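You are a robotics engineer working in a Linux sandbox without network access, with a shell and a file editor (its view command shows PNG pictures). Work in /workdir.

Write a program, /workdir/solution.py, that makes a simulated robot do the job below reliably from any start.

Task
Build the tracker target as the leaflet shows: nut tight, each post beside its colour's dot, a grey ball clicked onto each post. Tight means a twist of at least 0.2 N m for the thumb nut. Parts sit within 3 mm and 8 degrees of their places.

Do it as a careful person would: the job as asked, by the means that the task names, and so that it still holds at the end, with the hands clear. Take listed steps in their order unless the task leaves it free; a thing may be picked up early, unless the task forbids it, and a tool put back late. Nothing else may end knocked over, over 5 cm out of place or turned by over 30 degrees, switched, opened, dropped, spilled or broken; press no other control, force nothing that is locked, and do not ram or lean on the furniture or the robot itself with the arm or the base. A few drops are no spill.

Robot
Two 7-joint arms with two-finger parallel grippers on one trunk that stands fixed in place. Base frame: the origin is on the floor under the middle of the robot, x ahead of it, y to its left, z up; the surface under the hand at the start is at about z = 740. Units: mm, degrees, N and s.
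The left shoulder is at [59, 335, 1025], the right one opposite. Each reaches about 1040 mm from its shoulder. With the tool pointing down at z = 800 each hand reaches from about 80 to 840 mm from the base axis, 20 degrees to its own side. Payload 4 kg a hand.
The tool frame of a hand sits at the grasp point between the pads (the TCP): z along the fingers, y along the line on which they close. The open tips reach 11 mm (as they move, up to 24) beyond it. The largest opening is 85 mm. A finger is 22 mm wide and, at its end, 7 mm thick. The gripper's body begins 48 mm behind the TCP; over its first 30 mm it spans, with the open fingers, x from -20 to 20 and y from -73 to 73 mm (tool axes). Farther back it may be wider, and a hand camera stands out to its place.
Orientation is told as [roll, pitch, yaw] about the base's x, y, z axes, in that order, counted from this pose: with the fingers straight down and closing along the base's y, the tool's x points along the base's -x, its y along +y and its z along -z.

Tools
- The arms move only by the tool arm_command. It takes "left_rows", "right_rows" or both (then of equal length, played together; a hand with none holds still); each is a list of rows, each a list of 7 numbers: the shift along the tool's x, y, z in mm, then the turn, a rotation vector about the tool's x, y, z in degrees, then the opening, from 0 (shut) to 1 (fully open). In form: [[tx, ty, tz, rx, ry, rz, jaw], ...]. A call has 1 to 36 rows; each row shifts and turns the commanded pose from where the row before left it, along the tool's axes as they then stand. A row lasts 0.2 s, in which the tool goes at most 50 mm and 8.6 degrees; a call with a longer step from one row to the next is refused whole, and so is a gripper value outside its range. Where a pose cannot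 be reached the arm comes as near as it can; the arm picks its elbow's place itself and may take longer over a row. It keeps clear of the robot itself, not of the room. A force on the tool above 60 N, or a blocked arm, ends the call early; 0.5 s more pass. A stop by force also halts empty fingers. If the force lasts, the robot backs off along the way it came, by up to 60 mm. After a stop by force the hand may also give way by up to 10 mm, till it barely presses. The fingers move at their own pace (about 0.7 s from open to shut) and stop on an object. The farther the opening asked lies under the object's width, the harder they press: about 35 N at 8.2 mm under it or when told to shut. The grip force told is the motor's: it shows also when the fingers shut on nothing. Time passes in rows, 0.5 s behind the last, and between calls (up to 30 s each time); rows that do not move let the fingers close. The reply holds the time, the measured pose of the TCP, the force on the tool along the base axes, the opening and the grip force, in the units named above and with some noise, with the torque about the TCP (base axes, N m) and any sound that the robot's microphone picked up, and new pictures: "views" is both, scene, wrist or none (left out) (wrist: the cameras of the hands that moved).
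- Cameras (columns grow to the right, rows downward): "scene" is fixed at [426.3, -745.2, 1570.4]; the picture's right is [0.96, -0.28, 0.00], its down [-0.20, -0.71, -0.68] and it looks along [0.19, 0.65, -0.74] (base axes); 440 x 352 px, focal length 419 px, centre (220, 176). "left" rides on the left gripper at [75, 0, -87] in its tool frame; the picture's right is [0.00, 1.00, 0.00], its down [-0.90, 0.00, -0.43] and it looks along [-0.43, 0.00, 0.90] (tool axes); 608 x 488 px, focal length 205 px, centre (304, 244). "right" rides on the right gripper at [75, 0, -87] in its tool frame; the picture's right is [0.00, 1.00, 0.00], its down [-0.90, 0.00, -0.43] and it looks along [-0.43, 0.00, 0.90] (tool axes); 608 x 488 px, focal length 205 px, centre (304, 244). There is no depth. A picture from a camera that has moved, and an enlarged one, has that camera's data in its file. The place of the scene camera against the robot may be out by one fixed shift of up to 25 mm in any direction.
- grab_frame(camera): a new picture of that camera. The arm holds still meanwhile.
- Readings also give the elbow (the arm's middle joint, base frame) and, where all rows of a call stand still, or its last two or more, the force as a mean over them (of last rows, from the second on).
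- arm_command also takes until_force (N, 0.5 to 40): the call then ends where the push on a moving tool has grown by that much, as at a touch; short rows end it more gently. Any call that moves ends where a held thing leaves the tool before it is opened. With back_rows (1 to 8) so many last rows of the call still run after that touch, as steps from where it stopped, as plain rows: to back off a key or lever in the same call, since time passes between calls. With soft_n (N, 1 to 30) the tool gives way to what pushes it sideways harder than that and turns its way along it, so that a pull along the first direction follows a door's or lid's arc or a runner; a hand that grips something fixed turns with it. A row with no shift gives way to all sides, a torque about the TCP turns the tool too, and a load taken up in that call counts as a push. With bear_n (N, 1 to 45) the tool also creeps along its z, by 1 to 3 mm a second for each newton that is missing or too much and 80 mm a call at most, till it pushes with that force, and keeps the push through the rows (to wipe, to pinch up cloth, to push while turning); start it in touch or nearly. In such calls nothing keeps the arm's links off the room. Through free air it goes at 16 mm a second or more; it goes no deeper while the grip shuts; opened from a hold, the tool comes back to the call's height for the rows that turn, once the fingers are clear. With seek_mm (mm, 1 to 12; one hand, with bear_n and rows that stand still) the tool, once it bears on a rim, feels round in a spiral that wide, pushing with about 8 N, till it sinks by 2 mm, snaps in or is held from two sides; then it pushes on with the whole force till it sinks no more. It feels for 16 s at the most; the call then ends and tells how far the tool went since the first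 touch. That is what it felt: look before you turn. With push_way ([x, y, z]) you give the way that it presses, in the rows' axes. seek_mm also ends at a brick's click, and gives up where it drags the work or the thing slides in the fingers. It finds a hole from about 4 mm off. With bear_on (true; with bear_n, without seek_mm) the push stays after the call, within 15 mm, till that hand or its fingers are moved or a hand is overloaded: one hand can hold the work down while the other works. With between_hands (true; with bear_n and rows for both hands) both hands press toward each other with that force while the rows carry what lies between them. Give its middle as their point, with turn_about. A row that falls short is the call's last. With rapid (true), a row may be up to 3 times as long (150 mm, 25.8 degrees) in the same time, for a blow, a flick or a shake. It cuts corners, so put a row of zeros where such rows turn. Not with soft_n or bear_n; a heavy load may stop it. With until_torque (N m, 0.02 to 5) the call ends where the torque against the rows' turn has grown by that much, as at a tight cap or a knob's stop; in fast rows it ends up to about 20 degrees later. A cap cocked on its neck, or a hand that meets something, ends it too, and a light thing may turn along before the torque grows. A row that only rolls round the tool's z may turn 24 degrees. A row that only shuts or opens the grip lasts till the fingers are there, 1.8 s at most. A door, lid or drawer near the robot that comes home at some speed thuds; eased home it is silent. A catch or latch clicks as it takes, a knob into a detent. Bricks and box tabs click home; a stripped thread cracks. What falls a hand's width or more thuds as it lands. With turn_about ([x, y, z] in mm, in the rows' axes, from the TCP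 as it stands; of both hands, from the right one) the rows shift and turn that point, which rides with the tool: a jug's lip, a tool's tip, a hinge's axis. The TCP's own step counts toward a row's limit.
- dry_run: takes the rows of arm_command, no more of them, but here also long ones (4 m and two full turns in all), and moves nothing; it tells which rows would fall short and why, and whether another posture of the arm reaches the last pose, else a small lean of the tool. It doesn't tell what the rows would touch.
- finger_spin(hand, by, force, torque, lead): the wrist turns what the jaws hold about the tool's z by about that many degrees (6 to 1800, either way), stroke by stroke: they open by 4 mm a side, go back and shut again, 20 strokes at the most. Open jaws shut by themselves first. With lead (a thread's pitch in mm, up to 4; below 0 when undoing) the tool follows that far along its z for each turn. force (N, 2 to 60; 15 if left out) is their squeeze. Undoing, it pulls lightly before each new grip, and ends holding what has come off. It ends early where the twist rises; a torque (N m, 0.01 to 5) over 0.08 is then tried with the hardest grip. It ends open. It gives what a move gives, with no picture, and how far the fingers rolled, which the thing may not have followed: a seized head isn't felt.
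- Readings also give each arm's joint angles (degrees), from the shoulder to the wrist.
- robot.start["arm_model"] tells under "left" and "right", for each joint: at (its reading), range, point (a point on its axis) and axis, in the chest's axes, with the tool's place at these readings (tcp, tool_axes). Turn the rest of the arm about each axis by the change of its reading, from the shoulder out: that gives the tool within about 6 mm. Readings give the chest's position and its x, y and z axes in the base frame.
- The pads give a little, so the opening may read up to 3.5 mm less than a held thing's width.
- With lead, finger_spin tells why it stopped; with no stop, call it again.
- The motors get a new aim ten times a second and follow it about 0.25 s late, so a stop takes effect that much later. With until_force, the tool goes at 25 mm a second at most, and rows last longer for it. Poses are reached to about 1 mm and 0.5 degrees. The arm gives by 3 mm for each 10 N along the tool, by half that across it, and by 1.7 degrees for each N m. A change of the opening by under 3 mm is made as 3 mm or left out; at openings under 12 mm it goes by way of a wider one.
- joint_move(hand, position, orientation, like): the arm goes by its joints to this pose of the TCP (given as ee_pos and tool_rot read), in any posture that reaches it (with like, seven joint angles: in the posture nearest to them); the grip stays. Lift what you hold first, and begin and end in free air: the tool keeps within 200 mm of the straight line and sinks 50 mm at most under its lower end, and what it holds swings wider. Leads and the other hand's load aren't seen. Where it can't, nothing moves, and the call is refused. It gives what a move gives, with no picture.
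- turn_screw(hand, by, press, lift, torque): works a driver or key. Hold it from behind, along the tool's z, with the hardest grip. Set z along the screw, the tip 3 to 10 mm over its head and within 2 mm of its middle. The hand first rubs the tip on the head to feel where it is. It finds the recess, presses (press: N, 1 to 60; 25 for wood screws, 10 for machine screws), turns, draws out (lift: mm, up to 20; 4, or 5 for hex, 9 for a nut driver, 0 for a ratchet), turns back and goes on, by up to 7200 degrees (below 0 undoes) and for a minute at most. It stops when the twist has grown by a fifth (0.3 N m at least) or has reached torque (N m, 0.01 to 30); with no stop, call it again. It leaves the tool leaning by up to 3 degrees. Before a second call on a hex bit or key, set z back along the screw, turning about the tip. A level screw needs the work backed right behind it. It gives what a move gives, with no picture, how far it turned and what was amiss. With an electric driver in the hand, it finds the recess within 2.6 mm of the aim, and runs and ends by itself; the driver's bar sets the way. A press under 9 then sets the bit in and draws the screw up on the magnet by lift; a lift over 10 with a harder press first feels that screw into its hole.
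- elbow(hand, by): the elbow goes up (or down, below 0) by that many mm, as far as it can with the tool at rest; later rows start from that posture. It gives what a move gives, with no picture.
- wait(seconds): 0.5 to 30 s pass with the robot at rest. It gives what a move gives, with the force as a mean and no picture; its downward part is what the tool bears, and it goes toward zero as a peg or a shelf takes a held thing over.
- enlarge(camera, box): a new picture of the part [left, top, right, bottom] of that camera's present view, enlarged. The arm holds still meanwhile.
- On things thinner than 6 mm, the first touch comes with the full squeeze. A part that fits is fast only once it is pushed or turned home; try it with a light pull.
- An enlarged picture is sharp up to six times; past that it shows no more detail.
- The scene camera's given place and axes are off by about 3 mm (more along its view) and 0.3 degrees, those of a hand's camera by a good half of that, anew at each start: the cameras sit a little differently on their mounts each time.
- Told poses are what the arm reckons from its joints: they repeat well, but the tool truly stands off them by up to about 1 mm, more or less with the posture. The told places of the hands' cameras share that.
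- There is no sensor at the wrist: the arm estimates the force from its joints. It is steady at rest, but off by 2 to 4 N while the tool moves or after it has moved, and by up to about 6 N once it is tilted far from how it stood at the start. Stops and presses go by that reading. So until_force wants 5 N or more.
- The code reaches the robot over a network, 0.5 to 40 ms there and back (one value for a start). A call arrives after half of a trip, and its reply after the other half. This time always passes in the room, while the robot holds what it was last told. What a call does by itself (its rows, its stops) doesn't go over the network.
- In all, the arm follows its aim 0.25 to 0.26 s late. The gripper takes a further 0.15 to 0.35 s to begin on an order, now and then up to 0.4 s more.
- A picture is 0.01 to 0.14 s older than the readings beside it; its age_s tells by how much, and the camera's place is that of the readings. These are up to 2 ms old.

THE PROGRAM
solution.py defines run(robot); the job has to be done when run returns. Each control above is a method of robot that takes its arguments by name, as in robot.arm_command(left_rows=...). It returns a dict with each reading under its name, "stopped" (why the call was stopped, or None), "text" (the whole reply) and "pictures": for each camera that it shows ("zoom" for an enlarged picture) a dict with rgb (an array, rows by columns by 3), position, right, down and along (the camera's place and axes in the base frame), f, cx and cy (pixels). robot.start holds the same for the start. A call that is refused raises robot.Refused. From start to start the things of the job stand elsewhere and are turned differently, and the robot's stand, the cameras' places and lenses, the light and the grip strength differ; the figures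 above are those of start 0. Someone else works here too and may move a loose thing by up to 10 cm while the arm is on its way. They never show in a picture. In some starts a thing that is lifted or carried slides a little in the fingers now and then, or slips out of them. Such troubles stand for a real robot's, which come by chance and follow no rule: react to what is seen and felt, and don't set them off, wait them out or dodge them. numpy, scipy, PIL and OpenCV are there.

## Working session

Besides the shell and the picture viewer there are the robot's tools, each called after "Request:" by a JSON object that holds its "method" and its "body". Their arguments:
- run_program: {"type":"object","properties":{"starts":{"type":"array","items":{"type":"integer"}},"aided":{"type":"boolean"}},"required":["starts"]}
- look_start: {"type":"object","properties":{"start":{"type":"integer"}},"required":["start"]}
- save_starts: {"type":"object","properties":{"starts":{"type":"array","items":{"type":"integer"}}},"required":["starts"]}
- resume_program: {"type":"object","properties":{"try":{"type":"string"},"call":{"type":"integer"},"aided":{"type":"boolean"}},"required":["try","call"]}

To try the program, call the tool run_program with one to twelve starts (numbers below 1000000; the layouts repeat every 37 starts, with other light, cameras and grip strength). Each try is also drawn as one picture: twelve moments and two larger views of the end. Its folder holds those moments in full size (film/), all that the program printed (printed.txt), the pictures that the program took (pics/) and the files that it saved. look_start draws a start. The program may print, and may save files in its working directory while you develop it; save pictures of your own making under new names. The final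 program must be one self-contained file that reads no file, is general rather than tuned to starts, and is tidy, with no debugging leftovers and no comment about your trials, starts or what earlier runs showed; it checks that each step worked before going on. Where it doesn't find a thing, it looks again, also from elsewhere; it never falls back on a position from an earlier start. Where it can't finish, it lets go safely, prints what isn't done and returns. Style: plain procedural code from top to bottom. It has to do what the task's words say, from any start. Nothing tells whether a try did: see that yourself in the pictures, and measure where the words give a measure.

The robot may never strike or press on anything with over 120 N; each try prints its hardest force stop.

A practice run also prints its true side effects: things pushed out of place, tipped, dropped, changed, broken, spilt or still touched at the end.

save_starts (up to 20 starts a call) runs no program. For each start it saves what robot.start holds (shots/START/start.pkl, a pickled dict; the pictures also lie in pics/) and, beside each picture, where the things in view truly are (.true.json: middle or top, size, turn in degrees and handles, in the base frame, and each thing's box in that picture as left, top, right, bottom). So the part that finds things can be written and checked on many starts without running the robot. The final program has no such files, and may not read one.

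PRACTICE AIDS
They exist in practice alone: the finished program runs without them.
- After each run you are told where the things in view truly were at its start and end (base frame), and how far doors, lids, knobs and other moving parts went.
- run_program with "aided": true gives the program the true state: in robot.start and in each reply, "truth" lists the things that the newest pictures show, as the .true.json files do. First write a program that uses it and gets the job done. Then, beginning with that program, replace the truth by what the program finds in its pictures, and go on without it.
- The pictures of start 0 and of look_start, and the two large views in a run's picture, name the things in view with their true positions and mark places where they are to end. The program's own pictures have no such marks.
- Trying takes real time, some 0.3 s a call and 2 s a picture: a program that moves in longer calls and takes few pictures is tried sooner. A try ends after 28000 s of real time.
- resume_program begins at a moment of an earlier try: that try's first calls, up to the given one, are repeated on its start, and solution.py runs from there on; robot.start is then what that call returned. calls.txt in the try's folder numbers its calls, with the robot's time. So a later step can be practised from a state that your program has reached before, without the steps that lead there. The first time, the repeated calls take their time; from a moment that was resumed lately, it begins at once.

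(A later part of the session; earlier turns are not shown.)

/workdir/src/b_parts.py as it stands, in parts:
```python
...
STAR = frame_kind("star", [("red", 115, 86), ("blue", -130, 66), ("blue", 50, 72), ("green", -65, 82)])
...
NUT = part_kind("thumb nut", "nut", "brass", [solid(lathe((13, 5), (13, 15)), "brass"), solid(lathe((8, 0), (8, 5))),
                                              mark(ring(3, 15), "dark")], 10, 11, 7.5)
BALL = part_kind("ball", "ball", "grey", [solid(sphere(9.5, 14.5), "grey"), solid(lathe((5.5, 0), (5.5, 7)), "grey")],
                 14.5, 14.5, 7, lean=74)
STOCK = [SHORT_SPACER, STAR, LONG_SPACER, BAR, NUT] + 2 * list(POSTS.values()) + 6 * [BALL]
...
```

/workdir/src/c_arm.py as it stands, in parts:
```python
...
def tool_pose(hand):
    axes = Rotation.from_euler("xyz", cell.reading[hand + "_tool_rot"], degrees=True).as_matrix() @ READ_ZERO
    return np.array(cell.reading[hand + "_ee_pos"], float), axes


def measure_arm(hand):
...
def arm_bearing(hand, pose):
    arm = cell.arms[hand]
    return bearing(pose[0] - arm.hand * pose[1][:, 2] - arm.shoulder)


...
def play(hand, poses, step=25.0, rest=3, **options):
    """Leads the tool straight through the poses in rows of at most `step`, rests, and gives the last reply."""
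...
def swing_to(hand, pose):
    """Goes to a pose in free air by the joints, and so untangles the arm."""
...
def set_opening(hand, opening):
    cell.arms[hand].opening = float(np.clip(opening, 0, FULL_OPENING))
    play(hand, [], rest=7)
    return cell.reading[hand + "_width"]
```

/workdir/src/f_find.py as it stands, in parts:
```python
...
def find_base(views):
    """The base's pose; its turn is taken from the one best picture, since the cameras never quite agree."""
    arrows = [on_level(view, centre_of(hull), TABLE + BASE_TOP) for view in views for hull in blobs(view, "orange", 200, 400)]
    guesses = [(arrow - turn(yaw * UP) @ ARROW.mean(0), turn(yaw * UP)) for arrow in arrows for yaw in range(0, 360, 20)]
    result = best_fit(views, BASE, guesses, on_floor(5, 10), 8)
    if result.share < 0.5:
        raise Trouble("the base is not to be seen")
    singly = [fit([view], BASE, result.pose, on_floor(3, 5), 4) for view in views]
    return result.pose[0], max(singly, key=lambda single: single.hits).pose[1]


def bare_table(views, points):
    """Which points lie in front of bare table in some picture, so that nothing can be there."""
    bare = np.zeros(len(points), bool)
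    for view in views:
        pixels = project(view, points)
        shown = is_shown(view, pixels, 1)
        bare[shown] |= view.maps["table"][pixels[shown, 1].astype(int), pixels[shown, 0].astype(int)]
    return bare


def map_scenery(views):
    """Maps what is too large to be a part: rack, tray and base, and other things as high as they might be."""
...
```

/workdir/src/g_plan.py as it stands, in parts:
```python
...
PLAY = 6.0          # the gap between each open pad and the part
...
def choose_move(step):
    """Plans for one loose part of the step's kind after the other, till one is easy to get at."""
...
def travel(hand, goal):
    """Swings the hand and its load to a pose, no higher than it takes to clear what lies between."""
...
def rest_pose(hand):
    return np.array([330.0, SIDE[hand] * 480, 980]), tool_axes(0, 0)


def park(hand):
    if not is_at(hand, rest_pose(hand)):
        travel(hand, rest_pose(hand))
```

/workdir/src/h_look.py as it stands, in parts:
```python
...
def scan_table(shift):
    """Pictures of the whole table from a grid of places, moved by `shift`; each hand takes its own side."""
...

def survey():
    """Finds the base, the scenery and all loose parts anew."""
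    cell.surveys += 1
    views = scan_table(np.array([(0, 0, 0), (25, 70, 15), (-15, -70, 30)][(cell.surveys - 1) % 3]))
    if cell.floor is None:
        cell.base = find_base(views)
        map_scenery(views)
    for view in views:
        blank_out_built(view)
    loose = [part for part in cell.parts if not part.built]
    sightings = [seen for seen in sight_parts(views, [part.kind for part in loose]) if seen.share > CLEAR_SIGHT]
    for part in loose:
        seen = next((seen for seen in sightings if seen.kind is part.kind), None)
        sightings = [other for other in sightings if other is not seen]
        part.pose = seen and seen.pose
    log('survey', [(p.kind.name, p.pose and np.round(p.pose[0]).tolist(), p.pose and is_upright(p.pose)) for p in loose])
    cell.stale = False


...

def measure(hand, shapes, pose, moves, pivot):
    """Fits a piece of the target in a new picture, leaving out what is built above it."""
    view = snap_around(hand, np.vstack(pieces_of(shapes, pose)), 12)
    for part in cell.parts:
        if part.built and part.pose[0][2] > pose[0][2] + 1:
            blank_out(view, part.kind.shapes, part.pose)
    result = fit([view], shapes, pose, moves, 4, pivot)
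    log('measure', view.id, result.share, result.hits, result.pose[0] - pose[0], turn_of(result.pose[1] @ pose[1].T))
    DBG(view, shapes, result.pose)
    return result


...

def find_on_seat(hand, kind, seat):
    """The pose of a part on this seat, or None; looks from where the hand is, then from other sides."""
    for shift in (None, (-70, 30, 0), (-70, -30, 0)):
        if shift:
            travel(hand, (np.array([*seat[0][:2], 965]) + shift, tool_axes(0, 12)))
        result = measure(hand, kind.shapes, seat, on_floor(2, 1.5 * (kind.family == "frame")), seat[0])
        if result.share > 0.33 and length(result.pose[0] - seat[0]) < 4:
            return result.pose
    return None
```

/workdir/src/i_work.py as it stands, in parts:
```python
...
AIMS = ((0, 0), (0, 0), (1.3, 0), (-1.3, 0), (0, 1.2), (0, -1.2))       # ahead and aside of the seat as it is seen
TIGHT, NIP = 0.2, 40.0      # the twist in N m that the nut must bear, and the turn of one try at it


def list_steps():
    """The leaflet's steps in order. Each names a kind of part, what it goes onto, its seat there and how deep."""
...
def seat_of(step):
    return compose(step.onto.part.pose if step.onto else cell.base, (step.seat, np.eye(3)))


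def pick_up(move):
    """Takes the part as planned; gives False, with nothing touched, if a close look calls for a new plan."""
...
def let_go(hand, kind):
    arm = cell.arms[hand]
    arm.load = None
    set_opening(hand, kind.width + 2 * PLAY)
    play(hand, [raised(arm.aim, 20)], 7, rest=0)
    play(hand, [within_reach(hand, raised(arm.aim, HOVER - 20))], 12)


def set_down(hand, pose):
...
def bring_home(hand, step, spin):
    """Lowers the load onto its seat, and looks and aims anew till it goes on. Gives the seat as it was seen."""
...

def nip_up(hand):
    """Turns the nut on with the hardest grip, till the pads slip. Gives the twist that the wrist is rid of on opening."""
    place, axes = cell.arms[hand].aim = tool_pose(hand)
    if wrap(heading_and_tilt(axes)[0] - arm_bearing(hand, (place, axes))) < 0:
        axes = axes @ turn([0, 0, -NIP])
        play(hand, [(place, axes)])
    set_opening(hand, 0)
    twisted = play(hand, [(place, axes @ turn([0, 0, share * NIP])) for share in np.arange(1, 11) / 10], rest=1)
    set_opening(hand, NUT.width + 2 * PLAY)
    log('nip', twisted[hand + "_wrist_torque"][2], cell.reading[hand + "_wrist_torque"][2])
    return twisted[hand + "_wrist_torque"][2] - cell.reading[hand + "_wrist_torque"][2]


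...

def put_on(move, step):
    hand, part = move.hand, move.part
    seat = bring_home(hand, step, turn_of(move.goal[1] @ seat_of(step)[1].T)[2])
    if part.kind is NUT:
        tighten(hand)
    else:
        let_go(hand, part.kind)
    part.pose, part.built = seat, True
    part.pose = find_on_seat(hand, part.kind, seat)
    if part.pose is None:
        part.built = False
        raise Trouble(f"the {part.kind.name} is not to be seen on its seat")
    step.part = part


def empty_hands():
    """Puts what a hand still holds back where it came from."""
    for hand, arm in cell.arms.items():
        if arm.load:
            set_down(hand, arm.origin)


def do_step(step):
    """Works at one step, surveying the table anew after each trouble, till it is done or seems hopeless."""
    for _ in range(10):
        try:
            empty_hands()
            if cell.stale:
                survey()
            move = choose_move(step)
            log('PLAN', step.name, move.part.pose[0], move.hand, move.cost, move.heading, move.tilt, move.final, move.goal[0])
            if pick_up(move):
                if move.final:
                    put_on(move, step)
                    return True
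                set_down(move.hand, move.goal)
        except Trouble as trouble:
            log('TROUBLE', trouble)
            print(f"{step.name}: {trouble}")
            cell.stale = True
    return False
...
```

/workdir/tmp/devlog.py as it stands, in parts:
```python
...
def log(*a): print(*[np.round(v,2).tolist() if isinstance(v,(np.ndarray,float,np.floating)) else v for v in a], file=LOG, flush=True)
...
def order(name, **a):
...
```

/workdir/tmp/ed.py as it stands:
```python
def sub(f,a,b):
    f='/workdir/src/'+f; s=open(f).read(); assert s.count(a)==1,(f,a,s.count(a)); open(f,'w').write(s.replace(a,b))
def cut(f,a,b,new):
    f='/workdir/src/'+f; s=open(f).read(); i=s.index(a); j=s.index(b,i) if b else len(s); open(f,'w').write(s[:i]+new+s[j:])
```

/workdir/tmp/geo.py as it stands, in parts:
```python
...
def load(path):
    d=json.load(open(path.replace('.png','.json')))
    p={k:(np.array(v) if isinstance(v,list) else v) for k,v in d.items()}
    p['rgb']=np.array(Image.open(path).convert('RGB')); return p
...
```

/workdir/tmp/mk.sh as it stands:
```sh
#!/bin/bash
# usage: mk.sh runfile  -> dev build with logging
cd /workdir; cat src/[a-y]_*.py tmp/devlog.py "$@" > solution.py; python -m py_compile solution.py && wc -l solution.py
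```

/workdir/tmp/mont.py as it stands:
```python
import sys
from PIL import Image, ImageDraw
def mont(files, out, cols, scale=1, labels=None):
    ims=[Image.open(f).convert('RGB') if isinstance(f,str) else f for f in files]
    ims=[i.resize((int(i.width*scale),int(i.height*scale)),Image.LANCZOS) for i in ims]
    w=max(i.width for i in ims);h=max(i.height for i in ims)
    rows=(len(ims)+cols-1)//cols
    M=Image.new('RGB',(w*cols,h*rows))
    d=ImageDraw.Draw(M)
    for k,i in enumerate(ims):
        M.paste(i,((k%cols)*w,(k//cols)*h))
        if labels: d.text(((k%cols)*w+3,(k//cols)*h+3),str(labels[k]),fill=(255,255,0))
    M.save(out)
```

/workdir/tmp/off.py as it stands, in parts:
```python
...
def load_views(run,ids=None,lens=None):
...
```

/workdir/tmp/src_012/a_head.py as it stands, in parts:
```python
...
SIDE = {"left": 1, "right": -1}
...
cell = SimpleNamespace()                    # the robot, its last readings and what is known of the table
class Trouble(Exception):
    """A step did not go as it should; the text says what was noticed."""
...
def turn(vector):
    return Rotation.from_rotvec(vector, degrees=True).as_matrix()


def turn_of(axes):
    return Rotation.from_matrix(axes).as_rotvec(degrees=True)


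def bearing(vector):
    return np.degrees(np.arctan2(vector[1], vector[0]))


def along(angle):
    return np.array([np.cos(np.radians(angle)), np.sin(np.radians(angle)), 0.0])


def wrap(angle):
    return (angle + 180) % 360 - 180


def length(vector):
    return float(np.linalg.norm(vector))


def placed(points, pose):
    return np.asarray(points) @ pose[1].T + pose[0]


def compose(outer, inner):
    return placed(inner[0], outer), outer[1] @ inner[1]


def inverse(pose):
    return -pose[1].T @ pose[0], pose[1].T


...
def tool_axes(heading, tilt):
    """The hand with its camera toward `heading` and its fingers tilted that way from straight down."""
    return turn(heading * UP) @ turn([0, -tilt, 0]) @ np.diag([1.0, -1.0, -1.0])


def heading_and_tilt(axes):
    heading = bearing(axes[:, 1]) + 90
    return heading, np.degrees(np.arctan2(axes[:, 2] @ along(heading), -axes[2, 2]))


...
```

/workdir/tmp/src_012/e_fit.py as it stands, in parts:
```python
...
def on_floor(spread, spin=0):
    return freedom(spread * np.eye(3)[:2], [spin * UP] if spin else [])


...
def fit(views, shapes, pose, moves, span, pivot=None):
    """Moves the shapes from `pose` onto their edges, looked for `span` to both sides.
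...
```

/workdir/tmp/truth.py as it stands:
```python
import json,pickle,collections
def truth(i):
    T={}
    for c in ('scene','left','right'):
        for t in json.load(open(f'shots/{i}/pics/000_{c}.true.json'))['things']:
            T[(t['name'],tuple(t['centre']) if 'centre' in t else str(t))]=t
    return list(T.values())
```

```bash
cd /workdir; for r in 019_start2 020_start16; do grep "^start\|^rock\|^spin\|finge" runs/$r/log.txt | cut -c1-250; done; python - <<'EOF'
import json,glob
for f in sorted(glob.glob('/workdir/shots/*/pics/*scene.true.json'))[:40]:
    d=json.load(open(f)); 
    d=d if isinstance(d,list) else d.get('things',d)
    print(f.split('/')[3],[ (x['name'],x['yaw']) for x in d if 'base' in x['name']],end='; ')
EOF
```

```text
start [153.0]
  1 finge r 716.1 [624.3, -44.1, 866.4] -123.4 -0.1 F [1.8, 0.2, -1.6] w 37.2 0.0 [38, 53, 27, 58, -22, 71, -138] {'by': 120, 'force': 60, 'torque': 0.8, 'lead': 0.75} ['fingers rolled: 120.0', 'strokes: 2']
spin [148.0]
  2 finge r 734.2 [624.7, -44.2, 866.9] -122.8 0.2 F [1.3, -0.5, -1.1] w 39.3 0.0 [38, 53, 27, 57, -21, 72, -137] {'by': 120, 'force': 60, 'torque': 0.8, 'lead': 0.75} ['fingers rolled: 120.0', 'strokes: 2']
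spin [147.0]
rock [149.0] 0.08 0.06 [-0.01, -0.07, -0.08, -0.02, -0.23, -0.03, -0.34, -0.04, -0.21, 0.07]
rock [151.0] 0.17 0.07 [-0.02, 0.18, -0.39, 0.11, -0.07, 0.08, -0.26, 0.1, -0.34, -0.04]
rock [152.0] 0.12 0.05 [0.0, 0.16, -0.03, 0.23, -0.04, 0.32, -0.17, -0.02, -0.21, -0.06]
rock [152.0] 0.06 0.03 [-0.14, -0.01, -0.07, 0.01, -0.19, -0.04, -0.09, -0.04, -0.14, 0.03]
rock [150.0] 0.17 0.06 [-0.31, 0.26, -0.06, 0.24, 0.04, 0.36, 0.03, 0.25, -0.07, 0.41]
rock [148.0] 0.16 0.05 [-0.06, 0.35, 0.02, 0.2, -0.07, 0.46, 0.04, 0.26, 0.01, 0.26]
rock [149.0] 0.24 0.04 [-0.45, -0.03, -0.34, 0.18, -0.31, 0.16, -0.25, 0.22, -0.34, 0.27]
rock [154.0] 0.26 0.06 [-0.42, 0.17, -0.43, 0.23, -0.28, 0.16, -0.24, 0.14, -0.29, 0.41]
rock [159.0] 0.21 0.08 [-0.24, 0.07, -0.26, 0.09, -0.33, 0.17, -0.49, 0.2, -0.14, 0.03]
start [-102.0]
  1 finge r 466.5 [572.8, 54.6, 866.8] -108.2 0.0 F [-1.3, -1.0, -0.4] w 36.8 0.0 [46, 54, 24, 54, -19, 73, -134] {'by': 120, 'force': 60, 'torque': 0.8, 'lead': 0.75} ['fingers rolled: 120.0', 'strokes: 2']
spin [144.0]
  2 finge r 484.2 [572.4, 55.3, 867.5] -107.8 0.1 F [-1.2, 0.6, -0.2] w 37.6 0.0 [46, 54, 23, 54, -19, 73, -134] {'by': 120, 'force': 60, 'torque': 0.8, 'lead': 0.75} ['fingers rolled: 120.0', 'strokes: 2']
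spin [53.0]
rock [55.0] 0.23 0.02 [-0.27, 0.14, -0.3, 0.19, -0.23, 0.16, -0.32, 0.16, -0.32, 0.14]
rock [55.0] 0.22 0.02 [-0.13, 0.23, -0.27, 0.17, -0.28, 0.19, -0.26, 0.2, -0.27, 0.11]
rock [55.0] 0.23 0.02 [-0.25, 0.26, -0.23, 0.2, -0.19, 0.27, -0.17, 0.27, -0.2, 0.25]
rock [53.0] 0.22 0.01 [-0.06, 0.34, -0.07, 0.37, -0.08, 0.38, -0.07, 0.37, -0.08, 0.39]
rock [50.0] 0.3 0.03 [0.08, 0.51, -0.07, 0.49, -0.17, 0.41, -0.25, 0.4, -0.23, 0.39]
rock [53.0] 0.31 0.05 [-0.68, -0.01, -0.39, 0.15, -0.43, 0.25, -0.45, 0.28, -0.36, 0.28]
rock [58.0] 0.27 0.06 [-0.21, 0.13, -0.43, 0.23, -0.51, 0.15, -0.31, 0.23, -0.21, 0.29]
rock [64.0] 0.31 0.02 [-0.3, 0.28, -0.33, 0.33, -0.28, 0.29, -0.3, 0.39, -0.27, 0.31]
rock [69.0] 0.26 0.04 [-0.24, 0.26, -0.15, 0.23, -0.34, 0.26, -0.21, 0.36, -0.2, 0.36]
0 []; 1 []; 10 []; 11 []; 12 []; 13 []; 14 []; 15 []; 16 []; 17 []; 18 []; 19 []; 2 []; 20 []; 21 []; 22 []; 23 []; 24 []; 25 []; 26 []; 27 []; 28 []; 29 []; 3 []; 30 []; 31 []; 32 []; 33 []; 34 []; 35 []; 36 []; 4 []; 5 []; 6 []; 7 []; 8 []; 9 []; 
```

```bash
cd /workdir; cat > tmp/x1.py <<'EOF'
LIMIT=17
def nutyaw(h):
    r=cell.robot.grab_frame(camera=h)
    return [x['yaw'] for x in r.get('truth',[]) if 'nut' in str(x.get('name',x))]
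def run(robot):
    cell.robot, cell.reading = robot, robot.start
    h='right'
    cell.arms={k:measure_arm(k) for k in SIDE}
    arm=cell.arms[h]; arm.opening=38.
    log('start',nutyaw(h))
    def go(d):
        a=arm.aim
        return play(h,[(a[0],a[1]@turn([0,0,d*s/4])) for s in (1,2,3,4)],rest=1)[h+'_wrist_torque'][2]
    def rock():
        v=[]
        for i in range(4):
            v+= [go(-5),go(5)]
        v=np.array(v); sw=np.r_[v[1::2]-v[0::2],v[1:-1:2]-v[2::2]]
        log('rock',nutyaw(h),sw.mean()/2,sw.std()/2,cell.reading[h+'_width'],v)
    set_opening(h,0); rock()
    for k in range(3):
        go(-30); rock()
    set_opening(h,38); go(-30); set_opening(h,0)
    for k in range(3):
        go(30); rock()
    for j in range(3):
        set_opening(h,38); go(-90); set_opening(h,0)
        for k in range(3):
            go(30); rock()
    set_opening(h,38)
EOF
tmp/mk.sh tmp/x1.py
```

```text
1347 solution.py
```

Request:
{"method": "resume_program", "body": {"try": "014_start16", "call": 156, "aided": true}}

```text
start 16: the program ran to its end; ended at 712 s after 174 calls; force stops 0; side effects: none; picture: runs/021_start16/film.png
truly, at the start (base frame, mm): short spacer middle [720.0, 395.0, 750.0], turned -76.0 degrees; four-armed star middle [702.0, 264.0, 748.0], turned -76.0 degrees; long spacer middle [575.0, -71.0, 755.0], turned 108.0 degrees; two-armed bar middle [737.0, -77.0, 748.0], turned -179.0 degrees; long post middle [587.0, 405.0, 784.0], turned -90.0 degrees; medium post middle [533.0, 355.0, 774.0], turned -90.0 degrees; short post middle [561.0, 239.0, 746.0], turned -1.0 degrees; medium post middle [587.0, 355.0, 774.0], turned -90.0 degrees; long post middle [587.0, 305.0, 784.0], turned -90.0 degrees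; short post middle [441.0, 307.0, 760.0], turned 17.0 degrees; thumb nut middle [650.0, -55.0, 747.0], turned -114.0 degrees; marker ball middle [463.0, -12.0, 752.0], turned -107.0 degrees; marker ball middle [451.0, -94.0, 752.0], turned 28.0 degrees; marker ball middle [559.0, -206.0, 760.0], turned 43.0 degrees; marker ball middle [500.0, -134.0, 752.0], turned -100.0 degrees; marker ball middle [653.0, -125.0, 752.0], turned 2.0 degrees
truly, at the end (base frame, mm): four-armed star middle [572.0, 56.0, 784.0], turned 7.0 degrees; long spacer middle [574.0, 55.0, 807.0], turned -152.0 degrees; two-armed bar middle [573.0, 58.0, 830.0], turned 7.0 degrees; long post middle [587.0, 405.0, 784.0], turned -90.0 degrees; medium post middle [533.0, 355.0, 774.0], turned -90.0 degrees; short post middle [561.0, 239.0, 746.0], turned -1.0 degrees; medium post middle [587.0, 355.0, 774.0], turned -90.0 degrees; long post middle [587.0, 305.0, 784.0], turned -90.0 degrees; short post middle [441.0, 307.0, 760.0], turned 17.0 degrees; thumb nut middle [574.0, 55.0, 845.0], turned -24.0 degrees; marker ball middle [463.0, -12.0, 752.0], turned -107.0 degrees; marker ball middle [451.0, -94.0, 752.0], turned 28.0 degrees; marker ball middle [653.0, -125.0, 752.0], turned 2.0 degrees; marker ball middle [713.0, -269.0, 752.0], turned -120.0 degrees; target foot middle [574.0, 55.0, 794.0], turned 5.0 degrees; leaflet middle [894.0, 59.0, 873.0], turned -91.0 degrees
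```

```bash
cd /workdir; grep "^start\|^rock\|^spin\|finge" runs/021_start16/log.txt | cut -c1-250; python - <<'EOF'
import pickle
for run in ('014_start0','014_start2','014_start16'):
    T=pickle.load(open(f'/workdir/runs/{run}/truth.pkl','rb')); last=None
    print(run)
    for k,t in T.items():
        s=[(x['name'][:8],x['yaw']) for x in t if x['name'] in('two-armed bar','thumb nut','target foot') and x['centre'][2]>790]
        if s and s!=last: print('  ',k,s); last=s
EOF
```

```text
start [-102.0]
rock [-99.0] 0.27 0.02 24.1 [-0.25, 0.27, -0.25, 0.35, -0.2, 0.3, -0.27, 0.31]
rock [-71.0] 0.06 0.02 24.1 [0.01, 0.13, -0.05, 0.02, -0.13, -0.06, -0.11, 0.06]
rock [-41.0] -0.0 0.02 24.1 [-0.09, -0.02, 0.0, -0.01, 0.04, 0.04, 0.03, 0.03]
rock [-11.0] -0.0 0.01 24.1 [-0.02, -0.01, -0.02, -0.02, 0.03, 0.03, -0.01, -0.03]
rock [-41.0] 0.01 0.02 25.6 [-0.04, -0.05, -0.07, -0.07, -0.04, 0.01, -0.06, 0.02]
rock [-71.0] 0.05 0.01 25.6 [-0.04, 0.02, -0.06, 0.04, -0.09, 0.04, -0.04, 0.07]
rock [-112.0] 0.23 0.07 24.4 [-0.06, 0.42, 0.05, 0.47, 0.19, 0.52, -0.16, 0.48]
rock [-143.0] 0.37 0.02 24.4 [-0.2, 0.49, -0.33, 0.43, -0.29, 0.46, -0.24, 0.45]
rock [-173.0] 0.38 0.02 24.4 [-0.27, 0.5, -0.31, 0.46, -0.28, 0.41, -0.33, 0.42]
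rock [157.0] 0.4 0.05 24.4 [-0.28, 0.53, -0.33, 0.57, -0.28, 0.56, -0.26, 0.3]
rock [127.0] 0.42 0.03 24.4 [-0.19, 0.6, -0.23, 0.55, -0.3, 0.58, -0.38, 0.38]
rock [97.0] 0.42 0.05 24.4 [-0.12, 0.53, -0.26, 0.58, -0.43, 0.43, -0.41, 0.46]
rock [66.0] 0.39 0.05 24.4 [-0.29, 0.31, -0.35, 0.46, -0.42, 0.38, -0.45, 0.37]
rock [37.0] 0.42 0.02 24.4 [-0.34, 0.48, -0.31, 0.51, -0.34, 0.49, -0.42, 0.5]
rock [7.0] 0.4 0.03 24.4 [-0.3, 0.44, -0.25, 0.6, -0.21, 0.66, -0.21, 0.55]
rock [-23.0] 0.37 0.07 24.1 [-0.32, 0.15, -0.47, 0.26, -0.49, 0.39, -0.47, 0.34]
014_start0
   124 [('two-arme', 177.0)]
   126 [('two-arme', -90.0)]
   146 [('two-arme', -90.0), ('thumb nu', 128.0)]
   148 [('two-arme', -90.0)]
   166 [('two-arme', -90.0), ('thumb nu', 173.0)]
   174 [('two-arme', -90.0), ('thumb nu', 12.0)]
   175 [('two-arme', -90.0), ('thumb nu', 11.0)]
   177 [('two-arme', -90.0), ('thumb nu', -23.0)]
014_start2
   205 [('two-arme', 172.0)]
   207 [('two-arme', -145.0)]
   208 [('two-arme', -90.0)]
   213 [('two-arme', -89.0)]
   215 [('two-arme', -90.0)]
   228 [('two-arme', -90.0), ('thumb nu', -173.0)]
   230 [('two-arme', -90.0)]
   248 [('two-arme', -90.0), ('thumb nu', -158.0)]
   250 [('two-arme', -90.0), ('thumb nu', -173.0)]
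   258 [('two-arme', -90.0), ('thumb nu', 17.0)]
   259 [('two-arme', -90.0), ('thumb nu', -173.0)]
   260 [('two-arme', -90.0), ('thumb nu', 153.0)]
014_start16
   120 [('two-arme', -179.0)]
   122 [('two-arme', -87.0)]
   143 [('two-arme', -87.0), ('thumb nu', -115.0)]
   145 [('two-arme', -87.0), ('thumb nu', -67.0)]
   153 [('two-arme', -87.0), ('thumb nu', -68.0)]
   154 [('two-arme', -87.0), ('thumb nu', 109.0)]
   156 [('two-arme', -87.0), ('thumb nu', -102.0)]
```

```bash
cd /workdir; python - <<'EOF'
import sys; sys.path.insert(0,'tmp')
from ed import *
cut('i_work.py','def nip_up(hand):','def put_on(','''def twist(hand, opening, by, **options):
    """Grips the nut anew with the wrist in the middle of its range, turns it slowly on, and opens."""
    place, axes = cell.arms[hand].aim = tool_pose(hand)
    back = wrap(heading_and_tilt(axes)[0] - arm_bearing(hand, (place, axes))) - by / 2
    play(hand, [(place, axes @ turn([0, 0, back * share])) for share in (0.5, 1)])
    set_opening(hand, opening)
    log('grip', cell.reading[hand + "_grasp_force"])
    stopped = play(hand, [(place, axes @ turn([0, 0, back + angle])) for angle in range(3, by + 1, 3)], **options)["stopped"]
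    set_opening(hand, NUT.width + 2 * PLAY)
    log('twist', stopped, nutyaw(hand))
    return stopped


def tighten(hand):
    """Spins the nut down its thread, turns it on till the pads slip, and tests twice that it bears the twist.

    The squeeze is kept so low that the pads slip before the loose base turns along.
    """
    arm = cell.arms[hand]
    opening = NUT.width - 8.2 * NUT_SQUEEZE / cell.reading[hand + "_grasp_force"]
    arm.load, arm.opening = None, NUT.width + 2 * PLAY
    for _ in range(15):
        if order("finger_spin", hand=hand, by=1500, force=15, torque=TIGHT, lead=0.75)["stopped"]:
            log('spun', nutyaw(hand))
            twist(hand, opening, 90)
            if all(twist(hand, opening, 45, until_torque=TIGHT) for _ in range(2)):
                return True
    return False


''')
sub('i_work.py','TIGHT, NIP = 0.2, 40.0      # the twist in N m that the nut must bear, and the turn of one try at it\n','TIGHT, NUT_SQUEEZE = 0.2, 32.0     # the twist in N m that the nut must bear, and the squeeze in N to turn it with\n')
EOF
cat > tmp/x1.py <<'EOF'
LIMIT=17
def nutyaw(h):
    r=cell.robot.grab_frame(camera=h)
    return [x['yaw'] for n in ('nut','bar') for x in r.get('truth',[]) if n in str(x.get('name',x))]
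def run(robot):
    cell.robot, cell.reading = robot, robot.start
    h='right'
    cell.arms={k:measure_arm(k) for k in SIDE}
    arm=cell.arms[h]; arm.opening=38.
    log('start',nutyaw(h))
    set_opening(h,0)
    log('tight',tighten(h))
    def go(d):
        a=arm.aim
        return play(h,[(a[0],a[1]@turn([0,0,d*s/4])) for s in (1,2,3,4)],rest=1)[h+'_wrist_torque'][2]
    def rock():
        v=[]
        for i in range(4):
            v+= [go(-5),go(5)]
        v=np.array(v); sw=np.r_[v[1::2]-v[0::2],v[1:-1:2]-v[2::2]]
        log('rock',nutyaw(h),sw.mean()/2,sw.std()/2,cell.reading[h+'_width'])
    go(30); go(30); arm.aim=tool_pose(h)
    set_opening(h,38); go(30)
    set_opening(h,0)
    for k in range(8):
        go(-12); rock()
    set_opening(h,38)
EOF
sed -i 's/    go(30); go(30); arm.aim=tool_pose(h)/    arm.aim=tool_pose(h)/' tmp/x1.py
tmp/mk.sh tmp/x1.py
```

```text
1351 solution.py
```

Request:
{"method": "resume_program", "body": {"try": "014_start16", "call": 155, "aided": true}}

```text
start 16: the program ran to its end; ended at 607 s after 103 calls; force stops 0; side effects: none; picture: runs/022_start16/film.png
truly, at the start (base frame, mm): short spacer middle [720.0, 395.0, 750.0], turned -76.0 degrees; four-armed star middle [702.0, 264.0, 748.0], turned -76.0 degrees; long spacer middle [575.0, -71.0, 755.0], turned 108.0 degrees; two-armed bar middle [737.0, -77.0, 748.0], turned -179.0 degrees; long post middle [587.0, 405.0, 784.0], turned -90.0 degrees; medium post middle [533.0, 355.0, 774.0], turned -90.0 degrees; short post middle [561.0, 239.0, 746.0], turned -1.0 degrees; medium post middle [587.0, 355.0, 774.0], turned -90.0 degrees; long post middle [587.0, 305.0, 784.0], turned -90.0 degrees; short post middle [441.0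, 307.0, 760.0], turned 17.0 degrees; thumb nut middle [650.0, -55.0, 747.0], turned -114.0 degrees; marker ball middle [463.0, -12.0, 752.0], turned -107.0 degrees; marker ball middle [451.0, -94.0, 752.0], turned 28.0 degrees; marker ball middle [559.0, -206.0, 760.0], turned 43.0 degrees; marker ball middle [500.0, -134.0, 752.0], turned -100.0 degrees; marker ball middle [653.0, -125.0, 752.0], turned 2.0 degrees
truly, at the end (base frame, mm): short spacer middle [575.0, 56.0, 766.0], turned -134.0 degrees; four-armed star middle [577.0, 57.0, 784.0], turned -87.0 degrees; long spacer middle [575.0, 55.0, 807.0], turned 114.0 degrees; two-armed bar middle [578.0, 56.0, 830.0], turned -87.0 degrees; long post middle [587.0, 405.0, 784.0], turned -90.0 degrees; medium post middle [533.0, 355.0, 774.0], turned -90.0 degrees; short post middle [561.0, 239.0, 746.0], turned -1.0 degrees; medium post middle [587.0, 355.0, 774.0], turned -90.0 degrees; long post middle [587.0, 305.0, 784.0], turned -90.0 degrees; short post middle [441.0, 307.0, 760.0], turned 17.0 degrees; thumb nut middle [575.0, 55.0, 846.0], turned 6.0 degrees; marker ball middle [463.0, -12.0, 752.0], turned -107.0 degrees; marker ball middle [451.0, -94.0, 752.0], turned 28.0 degrees; marker ball middle [559.0, -206.0, 760.0], turned 43.0 degrees; marker ball middle [500.0, -134.0, 752.0], turned -100.0 degrees; marker ball middle [653.0, -125.0, 752.0], turned 2.0 degrees
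```

Request:
{"method": "resume_program", "body": {"try": "014_start2", "call": 259, "aided": true}}

```text
start 2: the program ran to its end; ended at 859 s after 103 calls; force stops 0; side effects: none; picture: runs/023_start2/film.png
truly, at the start (base frame, mm): short spacer middle [454.0, 171.0, 750.0], turned 171.0 degrees; four-armed star middle [770.0, 141.0, 748.0], turned -95.0 degrees; long spacer middle [702.0, -211.0, 755.0], turned 151.0 degrees; two-armed bar middle [782.0, -201.0, 748.0], turned 158.0 degrees; long post middle [637.0, 305.0, 784.0], turned -90.0 degrees; medium post middle [583.0, 255.0, 774.0], turned -90.0 degrees; short post middle [481.0, 31.0, 760.0], turned -142.0 degrees; medium post middle [637.0, 255.0, 774.0], turned -90.0 degrees; long post middle [637.0, 205.0, 784.0], turned -90.0 degrees; short post middle [500.0, 383.0, 760.0], turned 12.0 degrees; thumb nut middle [771.0, -67.0, 747.0], turned -165.0 degrees; marker ball middle [482.0, -178.0, 752.0], turned -70.0 degrees; marker ball middle [546.0, -320.0, 748.0], turned -14.0 degrees; marker ball middle [474.0, -362.0, 752.0], turned 107.0 degrees; marker ball middle [689.0, -266.0, 752.0], turned 96.0 degrees; marker ball middle [599.0, -338.0, 760.0], turned 158.0 degrees
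truly, at the end (base frame, mm): short spacer middle [625.0, -44.0, 766.0], turned 127.0 degrees; four-armed star middle [627.0, -43.0, 784.0], turned -90.0 degrees; long spacer middle [626.0, -44.0, 807.0], turned 136.0 degrees; two-armed bar middle [628.0, -45.0, 830.0], turned -90.0 degrees; long post middle [637.0, 305.0, 784.0], turned -90.0 degrees; medium post middle [583.0, 255.0, 774.0], turned -90.0 degrees; short post middle [481.0, 31.0, 760.0], turned -142.0 degrees; medium post middle [637.0, 255.0, 774.0], turned -90.0 degrees; long post middle [637.0, 205.0, 784.0], turned -90.0 degrees; short post middle [500.0, 383.0, 760.0], turned 12.0 degrees; thumb nut middle [625.0, -45.0, 845.0], turned -134.0 degrees; marker ball middle [482.0, -178.0, 752.0], turned -70.0 degrees; marker ball middle [546.0, -320.0, 748.0], turned -14.0 degrees; marker ball middle [474.0, -362.0, 752.0], turned 107.0 degrees; marker ball middle [689.0, -266.0, 752.0], turned 96.0 degrees; marker ball middle [599.0, -338.0, 760.0], turned 158.0 degrees
```

```bash
cd /workdir; for r in runs/022* runs/023*; do echo $r; grep "^start\|^rock\|^spun\|finge\|^grip\|^twist\|^tight" $r/log.txt | cut -c1-250; done
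```

```text
runs/022_start16
start [109.0, -87.0]
  2 finge r 459.0 [574.2, 56.2, 865.7] 23.3 0.6 F [-0.9, 0.2, 1.2] w 36.0 0.0 [35, 54, -3, 53, 4, 72, -16] {'by': 1500, 'force': 15, 'torque': 0.2, 'lead': 0.75} ['STOP:the twist at the wrist rose to the torque asked for', 'fingers rolled: 553.0', 's
spun [-90.0, -87.0]
grip 39.9
twist None [-103.0, -88.0]
grip 24.8
twist stopped in row 4 (right hand): the torque grew by the amount asked; the commanded pose is now the measured one [-103.0, -88.0]
grip 24.7
twist stopped in row 4 (right hand): the torque grew by the amount asked; the commanded pose is now the measured one [-103.0, -88.0]
tight True
rock [-78.0, -87.0] 0.05 0.04 24.1
rock [-66.0, -87.0] 0.05 0.02 24.1
rock [-54.0, -88.0] 0.02 0.02 24.1
rock [-42.0, -87.0] 0.01 0.01 24.1
rock [-30.0, -87.0] 0.01 0.01 24.1
rock [-18.0, -87.0] 0.01 0.02 24.1
rock [-6.0, -87.0] 0.01 0.01 24.1
rock [6.0, -87.0] 0.01 0.01 24.1
runs/023_start2
start [-173.0, -90.0]
  2 finge r 708.6 [625.0, -44.7, 867.2] 8.4 0.6 F [1.7, -1.4, -1.2] w 37.2 0.0 [26, 52, -1, 56, 2, 70, -19] {'by': 1500, 'force': 15, 'torque': 0.2, 'lead': 0.75} ['STOP:the twist at the wrist rose to the torque asked for', 'fingers rolled: 373.0', '
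spun [165.0, -90.0]
grip 22.7
twist None [151.0, -90.0]
grip 21.7
twist stopped in row 3 (right hand): the torque grew by the amount asked; the commanded pose is now the measured one [151.0, -90.0]
grip 23.2
twist stopped in row 3 (right hand): the torque grew by the amount asked; the commanded pose is now the measured one [152.0, -90.0]
tight True
rock [150.0, -90.0] 0.09 0.06 25.2
rock [156.0, -90.0] 0.26 0.04 24.1
rock [167.0, -90.0] 0.13 0.06 24.1
rock [178.0, -90.0] 0.08 0.04 24.1
rock [-170.0, -90.0] -0.02 0.07 24.1
rock [-158.0, -90.0] -0.04 0.06 24.1
rock [-146.0, -90.0] 0.04 0.05 24.1
rock [-134.0, -90.0] -0.02 0.07 24.1
```

```bash
cd /workdir; cp -r src tmp/src_023; python - <<'EOF'
import sys; sys.path.insert(0,'tmp')
from ed import *
sub('i_work.py',"""    log('grip', cell.reading[hand + "_grasp_force"])\n""","""    log('grip', cell.reading[hand + "_grasp_force"])\n""")
sub('i_work.py',"log('twist', stopped, nutyaw(hand))","log('twist', stopped)")
sub('i_work.py',"            log('spun', nutyaw(hand))\n","")
sub('i_work.py','opening = NUT.width - 8.2 * NUT_SQUEEZE / cell.reading[hand + "_grasp_force"]','opening = cell.reading[hand + "_width"] - 8.2 * NUT_SQUEEZE / cell.reading[hand + "_grasp_force"]')
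cut('i_work.py','def put_on(',None,'''def put_on(move, step):
    hand, part = move.hand, move.part
    seat = bring_home(hand, step, turn_of(move.goal[1] @ seat_of(step)[1].T)[2])
    holds = part.kind is not NUT or tighten(hand)
    let_go(hand, part.kind)
    if not holds:
        raise Trouble("the nut doesn't come tight")
    pose = find_on_seat(hand, part.kind, seat)
    if pose is None:
        raise Trouble(f"the {part.kind.name} is not to be seen on its seat")
    part.pose, part.built, step.part = pose, True, part
    if part.kind is NUT:
        follow_target(hand)


def empty_hands():
    """Puts what a hand still holds back where it came from."""
    for hand, arm in cell.arms.items():
        if arm.load:
            set_down(hand, arm.origin)


def do_step(step):
    """Works at one step, surveying the table anew after each trouble, till it is done or seems hopeless."""
    for _ in range(12):
        try:
            empty_hands()
            if cell.stale:
                survey()
            move = choose_move(step)
            log('PLAN', step.name, move.part.pose[0], move.hand, move.cost, move.heading, move.tilt, move.final, move.goal[0])
            if pick_up(move):
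                if move.final:
                    put_on(move, step)
                else:
                    set_down(move.hand, move.goal)
        except Trouble as trouble:
            log('TROUBLE', trouble)
            print(f"{step.name}: {trouble}")
            cell.stale = True
        if step.part:
            return True
    return False


def inspect(steps):
    """Looks at each ball once more; one that is missing, and its post if that is missing too, is to be done again."""
    park("left")
    go_to_view("right", cell.base[0], 0)
    for step in steps:
        while step.kind.family in ("ball", "post") and step.part and (step.kind is BALL or cell.stale):
            if find_on_seat("right", step.kind, step.part.pose):
                break
            print(f"{step.name}: it is no longer on its seat")
            step.part.built, step.part.pose, step.part, cell.stale = False, None, None, True
            step = step.onto


def run(robot):
    cell.robot, cell.reading = robot, robot.start
    cell.arms = {hand: measure_arm(hand) for hand in SIDE}
    cell.parts = [SimpleNamespace(kind=kind, pose=None, built=False) for kind in STOCK]
    cell.base, cell.floor, cell.surveys, cell.stale = None, None, 0, True
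    steps = list_steps()
    try:
        for hand in SIDE:
            swing_to(hand, rest_pose(hand))
        for _ in range(3):
            if all(step.part for step in steps) or not all(do_step(step) for step in steps if not step.part):
                break
            inspect(steps)
        empty_hands()
        for hand in SIDE:
            park(hand)
    except Trouble as trouble:
        print(trouble)
    undone = [step.name for step in steps if not step.part]
    print("Not done: " + "; ".join(undone) if undone else "The tracker target is built.")
''')
cut('i_work.py','    for step in steps:\n        while step.kind','def run(','''    for ball in [step for step in steps if step.kind is BALL]:
        for step in (ball, ball.onto):
            if find_on_seat("right", step.kind, step.part.pose):
                break
            print(f"{step.name}: it is no longer on its seat")
            step.part.built, step.part.pose, cell.stale = False, None, True
            step.part = None


''')
sub('f_find.py','''    if result.share < 0.5:
        raise Trouble("the base is not to be seen")
''','''    log('base', result.share)
    if result.share < 0.5:
        return None
''')
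sub('f_find.py',"""\"\"\"The base's pose; its turn""","""\"\"\"The base's pose, or None; its turn""")
cut('h_look.py','def survey():','    for view in views:\n        blank_out_built','''def move_target(before, after):
    """Notes that the base, with all that is built on it, has gone from one pose to another."""
    change = compose(after, inverse(before))
    log('target', placed(cell.base[0], change) - cell.base[0], turn_of(change[1]))
    cell.base = compose(change, cell.base)
    for part in cell.parts:
        if part.built:
            part.pose = compose(change, part.pose)


def survey():
    """Finds the base, the scenery and all loose parts anew."""
    cell.surveys += 1
    views = scan_table(np.array([(0, 0, 0), (25, 70, 15), (-15, -70, 30)][(cell.surveys - 1) % 3]))
    base = find_base(views)
    cell.base = cell.base or base
    if cell.base is None:
        raise Trouble("the base is not to be seen")
    moved = base and (length(base[0] - cell.base[0]) > 3 or length(turn_of(base[1] @ cell.base[1].T)) > 4)
    if moved:
        move_target(cell.base, base)
    map_scenery(views)
''')
sub('h_look.py','''    cell.stale = False
''','''    follow_target("right")
    cell.stale = False
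''')
sub('h_look.py','def measure(hand, shapes, pose, moves, pivot):','def measure(hand, shapes, pose, moves, pivot, span=4):')
sub('h_look.py','result = fit([view], shapes, pose, moves, 4, pivot)','result = fit([view], shapes, pose, moves, span, pivot)')
cut('h_look.py','def find_on_seat(',None,'''def go_to_view(hand, place, aside):
    travel(hand, (np.array([place[0] - 70, place[1] + aside, 965]), tool_axes(0, 12)))


def find_on_seat(hand, kind, seat):
    """The pose of a part on this seat, or None; looks from where the hand is, then from other sides."""
    for aside in (None, 30, -30, 70, -70):
        if aside:
            go_to_view(hand, seat[0], aside)
        result = measure(hand, kind.shapes, seat, on_floor(2, 1.5 * (kind.family == "frame")), seat[0])
        if result.share > 0.33 and length(result.pose[0] - seat[0]) < 4:
            return result.pose
    return None


def follow_target(hand):
    """Once the star is on, measures by it whether the base has turned or slid a little."""
    for star in [part for part in cell.parts if part.kind is STAR and part.built]:
        go_to_view(hand, cell.base[0], 0)
        result = measure(hand, STAR.shapes, star.pose, on_floor(3, 5), star.pose[0], 8)
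        if result.share > 0.4:
            move_target(star.pose, result.pose)
''')
sub('h_look.py','''    moved = base and (length(base[0] - cell.base[0]) > 3 or length(turn_of(base[1] @ cell.base[1].T)) > 4)
    if moved:
''','''    if base and (length(base[0] - cell.base[0]) > 3 or length(turn_of(base[1] @ cell.base[1].T)) > 4):
''')
EOF
tmp/mk.sh tmp/cfg.py; cat tmp/t_survey.py; grep -n "survey" runs/014_start2/log.txt | cut -c1-60;  grep -n "survey" runs/014_start16/log.txt | cut -c1-60
```

```text
1372 solution.py
exec(open('/workdir/tmp/off.py').read())
import time
NAMES={'four-armed star':'star','two-armed bar':'bar','long post':'green post','medium post':'blue post','short post':'red post','marker ball':'ball'}
ims=[]
for run in sorted(glob.glob('runs/010_*')):
    run=os.path.basename(run); k=int(run.split('start')[1]); V=load_views(run); lens={}
    for h in SIDE:
        cell.arms[h].lens=np.zeros(3); calibrate(h,[v for v in V if v.focal>500 and v.hand==h]); lens[h]=cell.arms[h].lens
    V=[v for v in load_views(run,lens=lens) if v.focal<500]
    t0=time.time(); cell.base=find_base(V); t1=time.time(); map_scenery(V); t2=time.time()
    for v in V:
        for sh in BASE[1:]: paint(v.hidden,v,placed(sh.points,cell.base),1.5)
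    S=sight_parts(V,STOCK); t3=time.time()
    T=truth(k); out=[]; used=set()
    for s in S:
        c=placed([0,0,s.kind.height/2],s.pose)
        m=[(length(c-t['centre']),i) for i,t in enumerate(T) if NAMES.get(t['name'],t['name'])==s.kind.name]
        d,i=min(m)
        if d<15: used.add(i)
        if (d>4.5 and s.kind.family!='frame' and not (s.kind is BALL and s.share>.6)) or s.share<.68: out.append(f"{s.kind.name[:7]}:{s.share:.2f}/{s.hits:.0f}/{d:.0f}"+('' if is_upright(s.pose) else 'L')+(f'@{c[:2].round()}' if d>15 else ''))
    log(k,cell.base[0],bearing(cell.base[1][:,0]),'t',t1-t0,t2-t1,t3-t2); print('   ',' '.join(out)); print('    MISSED',[(T[i]['name'],T[i]['centre']) for i in range(len(T)) if i not in used])
    H=np.maximum(cell.floor,height_map([p for s in S for p in pieces_of(s.kind.shapes,s.pose)]))
    im=cv2.applyColorMap((255*np.sqrt(H/255)).astype(np.uint8),cv2.COLORMAP_TURBO)[...,::-1].copy(); im[cell.table==0]//=3
    ims.append(Image.fromarray(im[::-1,::-1]))
mont(ims,'tmp/a.png',3,.35)
19:survey [('short spacer', [454.0, 171.0, 740.0], np.True_)
74:survey [('star', [759.0, 126.0, 740.0], np.True_), ('long
158:survey [('bar', [812.0, -244.0, 740.0], np.True_), ('thu
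317:survey [('blue post', [562.0, -80.0, 746.0], np.False_),
620:survey [('ball', [555.0, -314.0, 746.0], np.False_)]
643:survey [('ball', [555.0, -314.0, 746.0], np.False_)]
666:survey [('ball', [555.0, -314.0, 746.0], np.False_)]
691:survey [('ball', [555.0, -314.0, 746.0], np.False_)]
19:survey [('short spacer', [721.0, 395.0, 740.0], np.True_)
204:survey [('red post', [380.0, 199.0, 746.0], np.False_), 
259:survey [('red post', [470.0, 289.0, 746.0], np.False_), 
473:survey [('green post', None, None), ('ball', [653.0, -12
495:survey [('green post', None, None), ('ball', [713.0, -26
515:survey [('green post', None, None), ('ball', [499.0, -13
535:survey [('green post', None, None), ('ball', [499.0, -13
555:survey [('green post', None, None), ('ball', [713.0, -26
575:survey [('green post', None, None), ('ball', [499.0, -13
595:survey [('green post', None, None), ('ball', [653.0, -12
615:survey [('green post', None, None), ('ball', [713.0, -26
637:survey [('green post', None, None), ('ball', [499.0, -13
```

```bash
cd /workdir; cat > tmp/t_resurvey.py <<'EOF'
exec(open('/workdir/tmp/off.py').read())
ims=[]
for run in sys.argv[1:]:
    D=pickle.load(open(f'/workdir/runs/{run}/views.pkl','rb'))
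    groups=[]; cur=[]
    for d in D:
        if abs(d['pic']['f']/D[0]['pic']['f']-1)<.03: cur.append(d['id'])
        elif len(cur)>=15: groups.append(cur[-15:]); cur=[]
        elif len(groups): cur=[]
        if len(cur)==15: groups.append(cur); cur=[]
    lens={h:[d['lens'] for d in D if d['hand']==h][-1] for h in SIDE}
    for g in groups[:6]:
        V=load_views(run,g,lens)
        b=find_base(V); log(run,g[0],b and b[0],b and bearing(b[1][:,0]))
        cell.base=b or cell.base; map_scenery(V)
        im=cv2.applyColorMap((255*np.sqrt(cell.floor/255)).astype(np.uint8),cv2.COLORMAP_TURBO)[...,::-1].copy(); im[cell.table==0]//=3
        ims.append(Image.fromarray(im[::-1,::-1]))
mont(ims,'tmp/a.png',4,.22)
EOF
python tmp/t_resurvey.py 014_start2 014_start16
```

```text
base 0.97
014_start2 4 [624.37, -44.36, 740.0] -0.06
base 0.98
014_start2 74 [624.19, -44.4, 740.0] -0.12
base 0.9
014_start2 165 [624.44, -44.67, 740.0] -0.28
base 0.81
014_start2 323 [624.89, -44.36, 740.0] -0.09
base 0.8
014_start2 609 [624.82, -44.54, 740.0] 0.07
base 0.77
014_start2 645 [625.16, -45.1, 740.0] -0.42
base 0.81
014_start16 4 [574.55, 56.96, 740.0] 0.14
base 0.76
014_start16 189 [574.66, 57.05, 740.0] 1.25
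base 0.65
014_start16 257 [575.39, 54.81, 740.0] -0.03
base 0.74
014_start16 466 [574.97, 56.84, 740.0] 0.1
base 0.77
014_start16 501 [574.6, 56.98, 740.0] 0.21
base 0.68
014_start16 534 [575.14, 55.05, 740.0] 0.02
```

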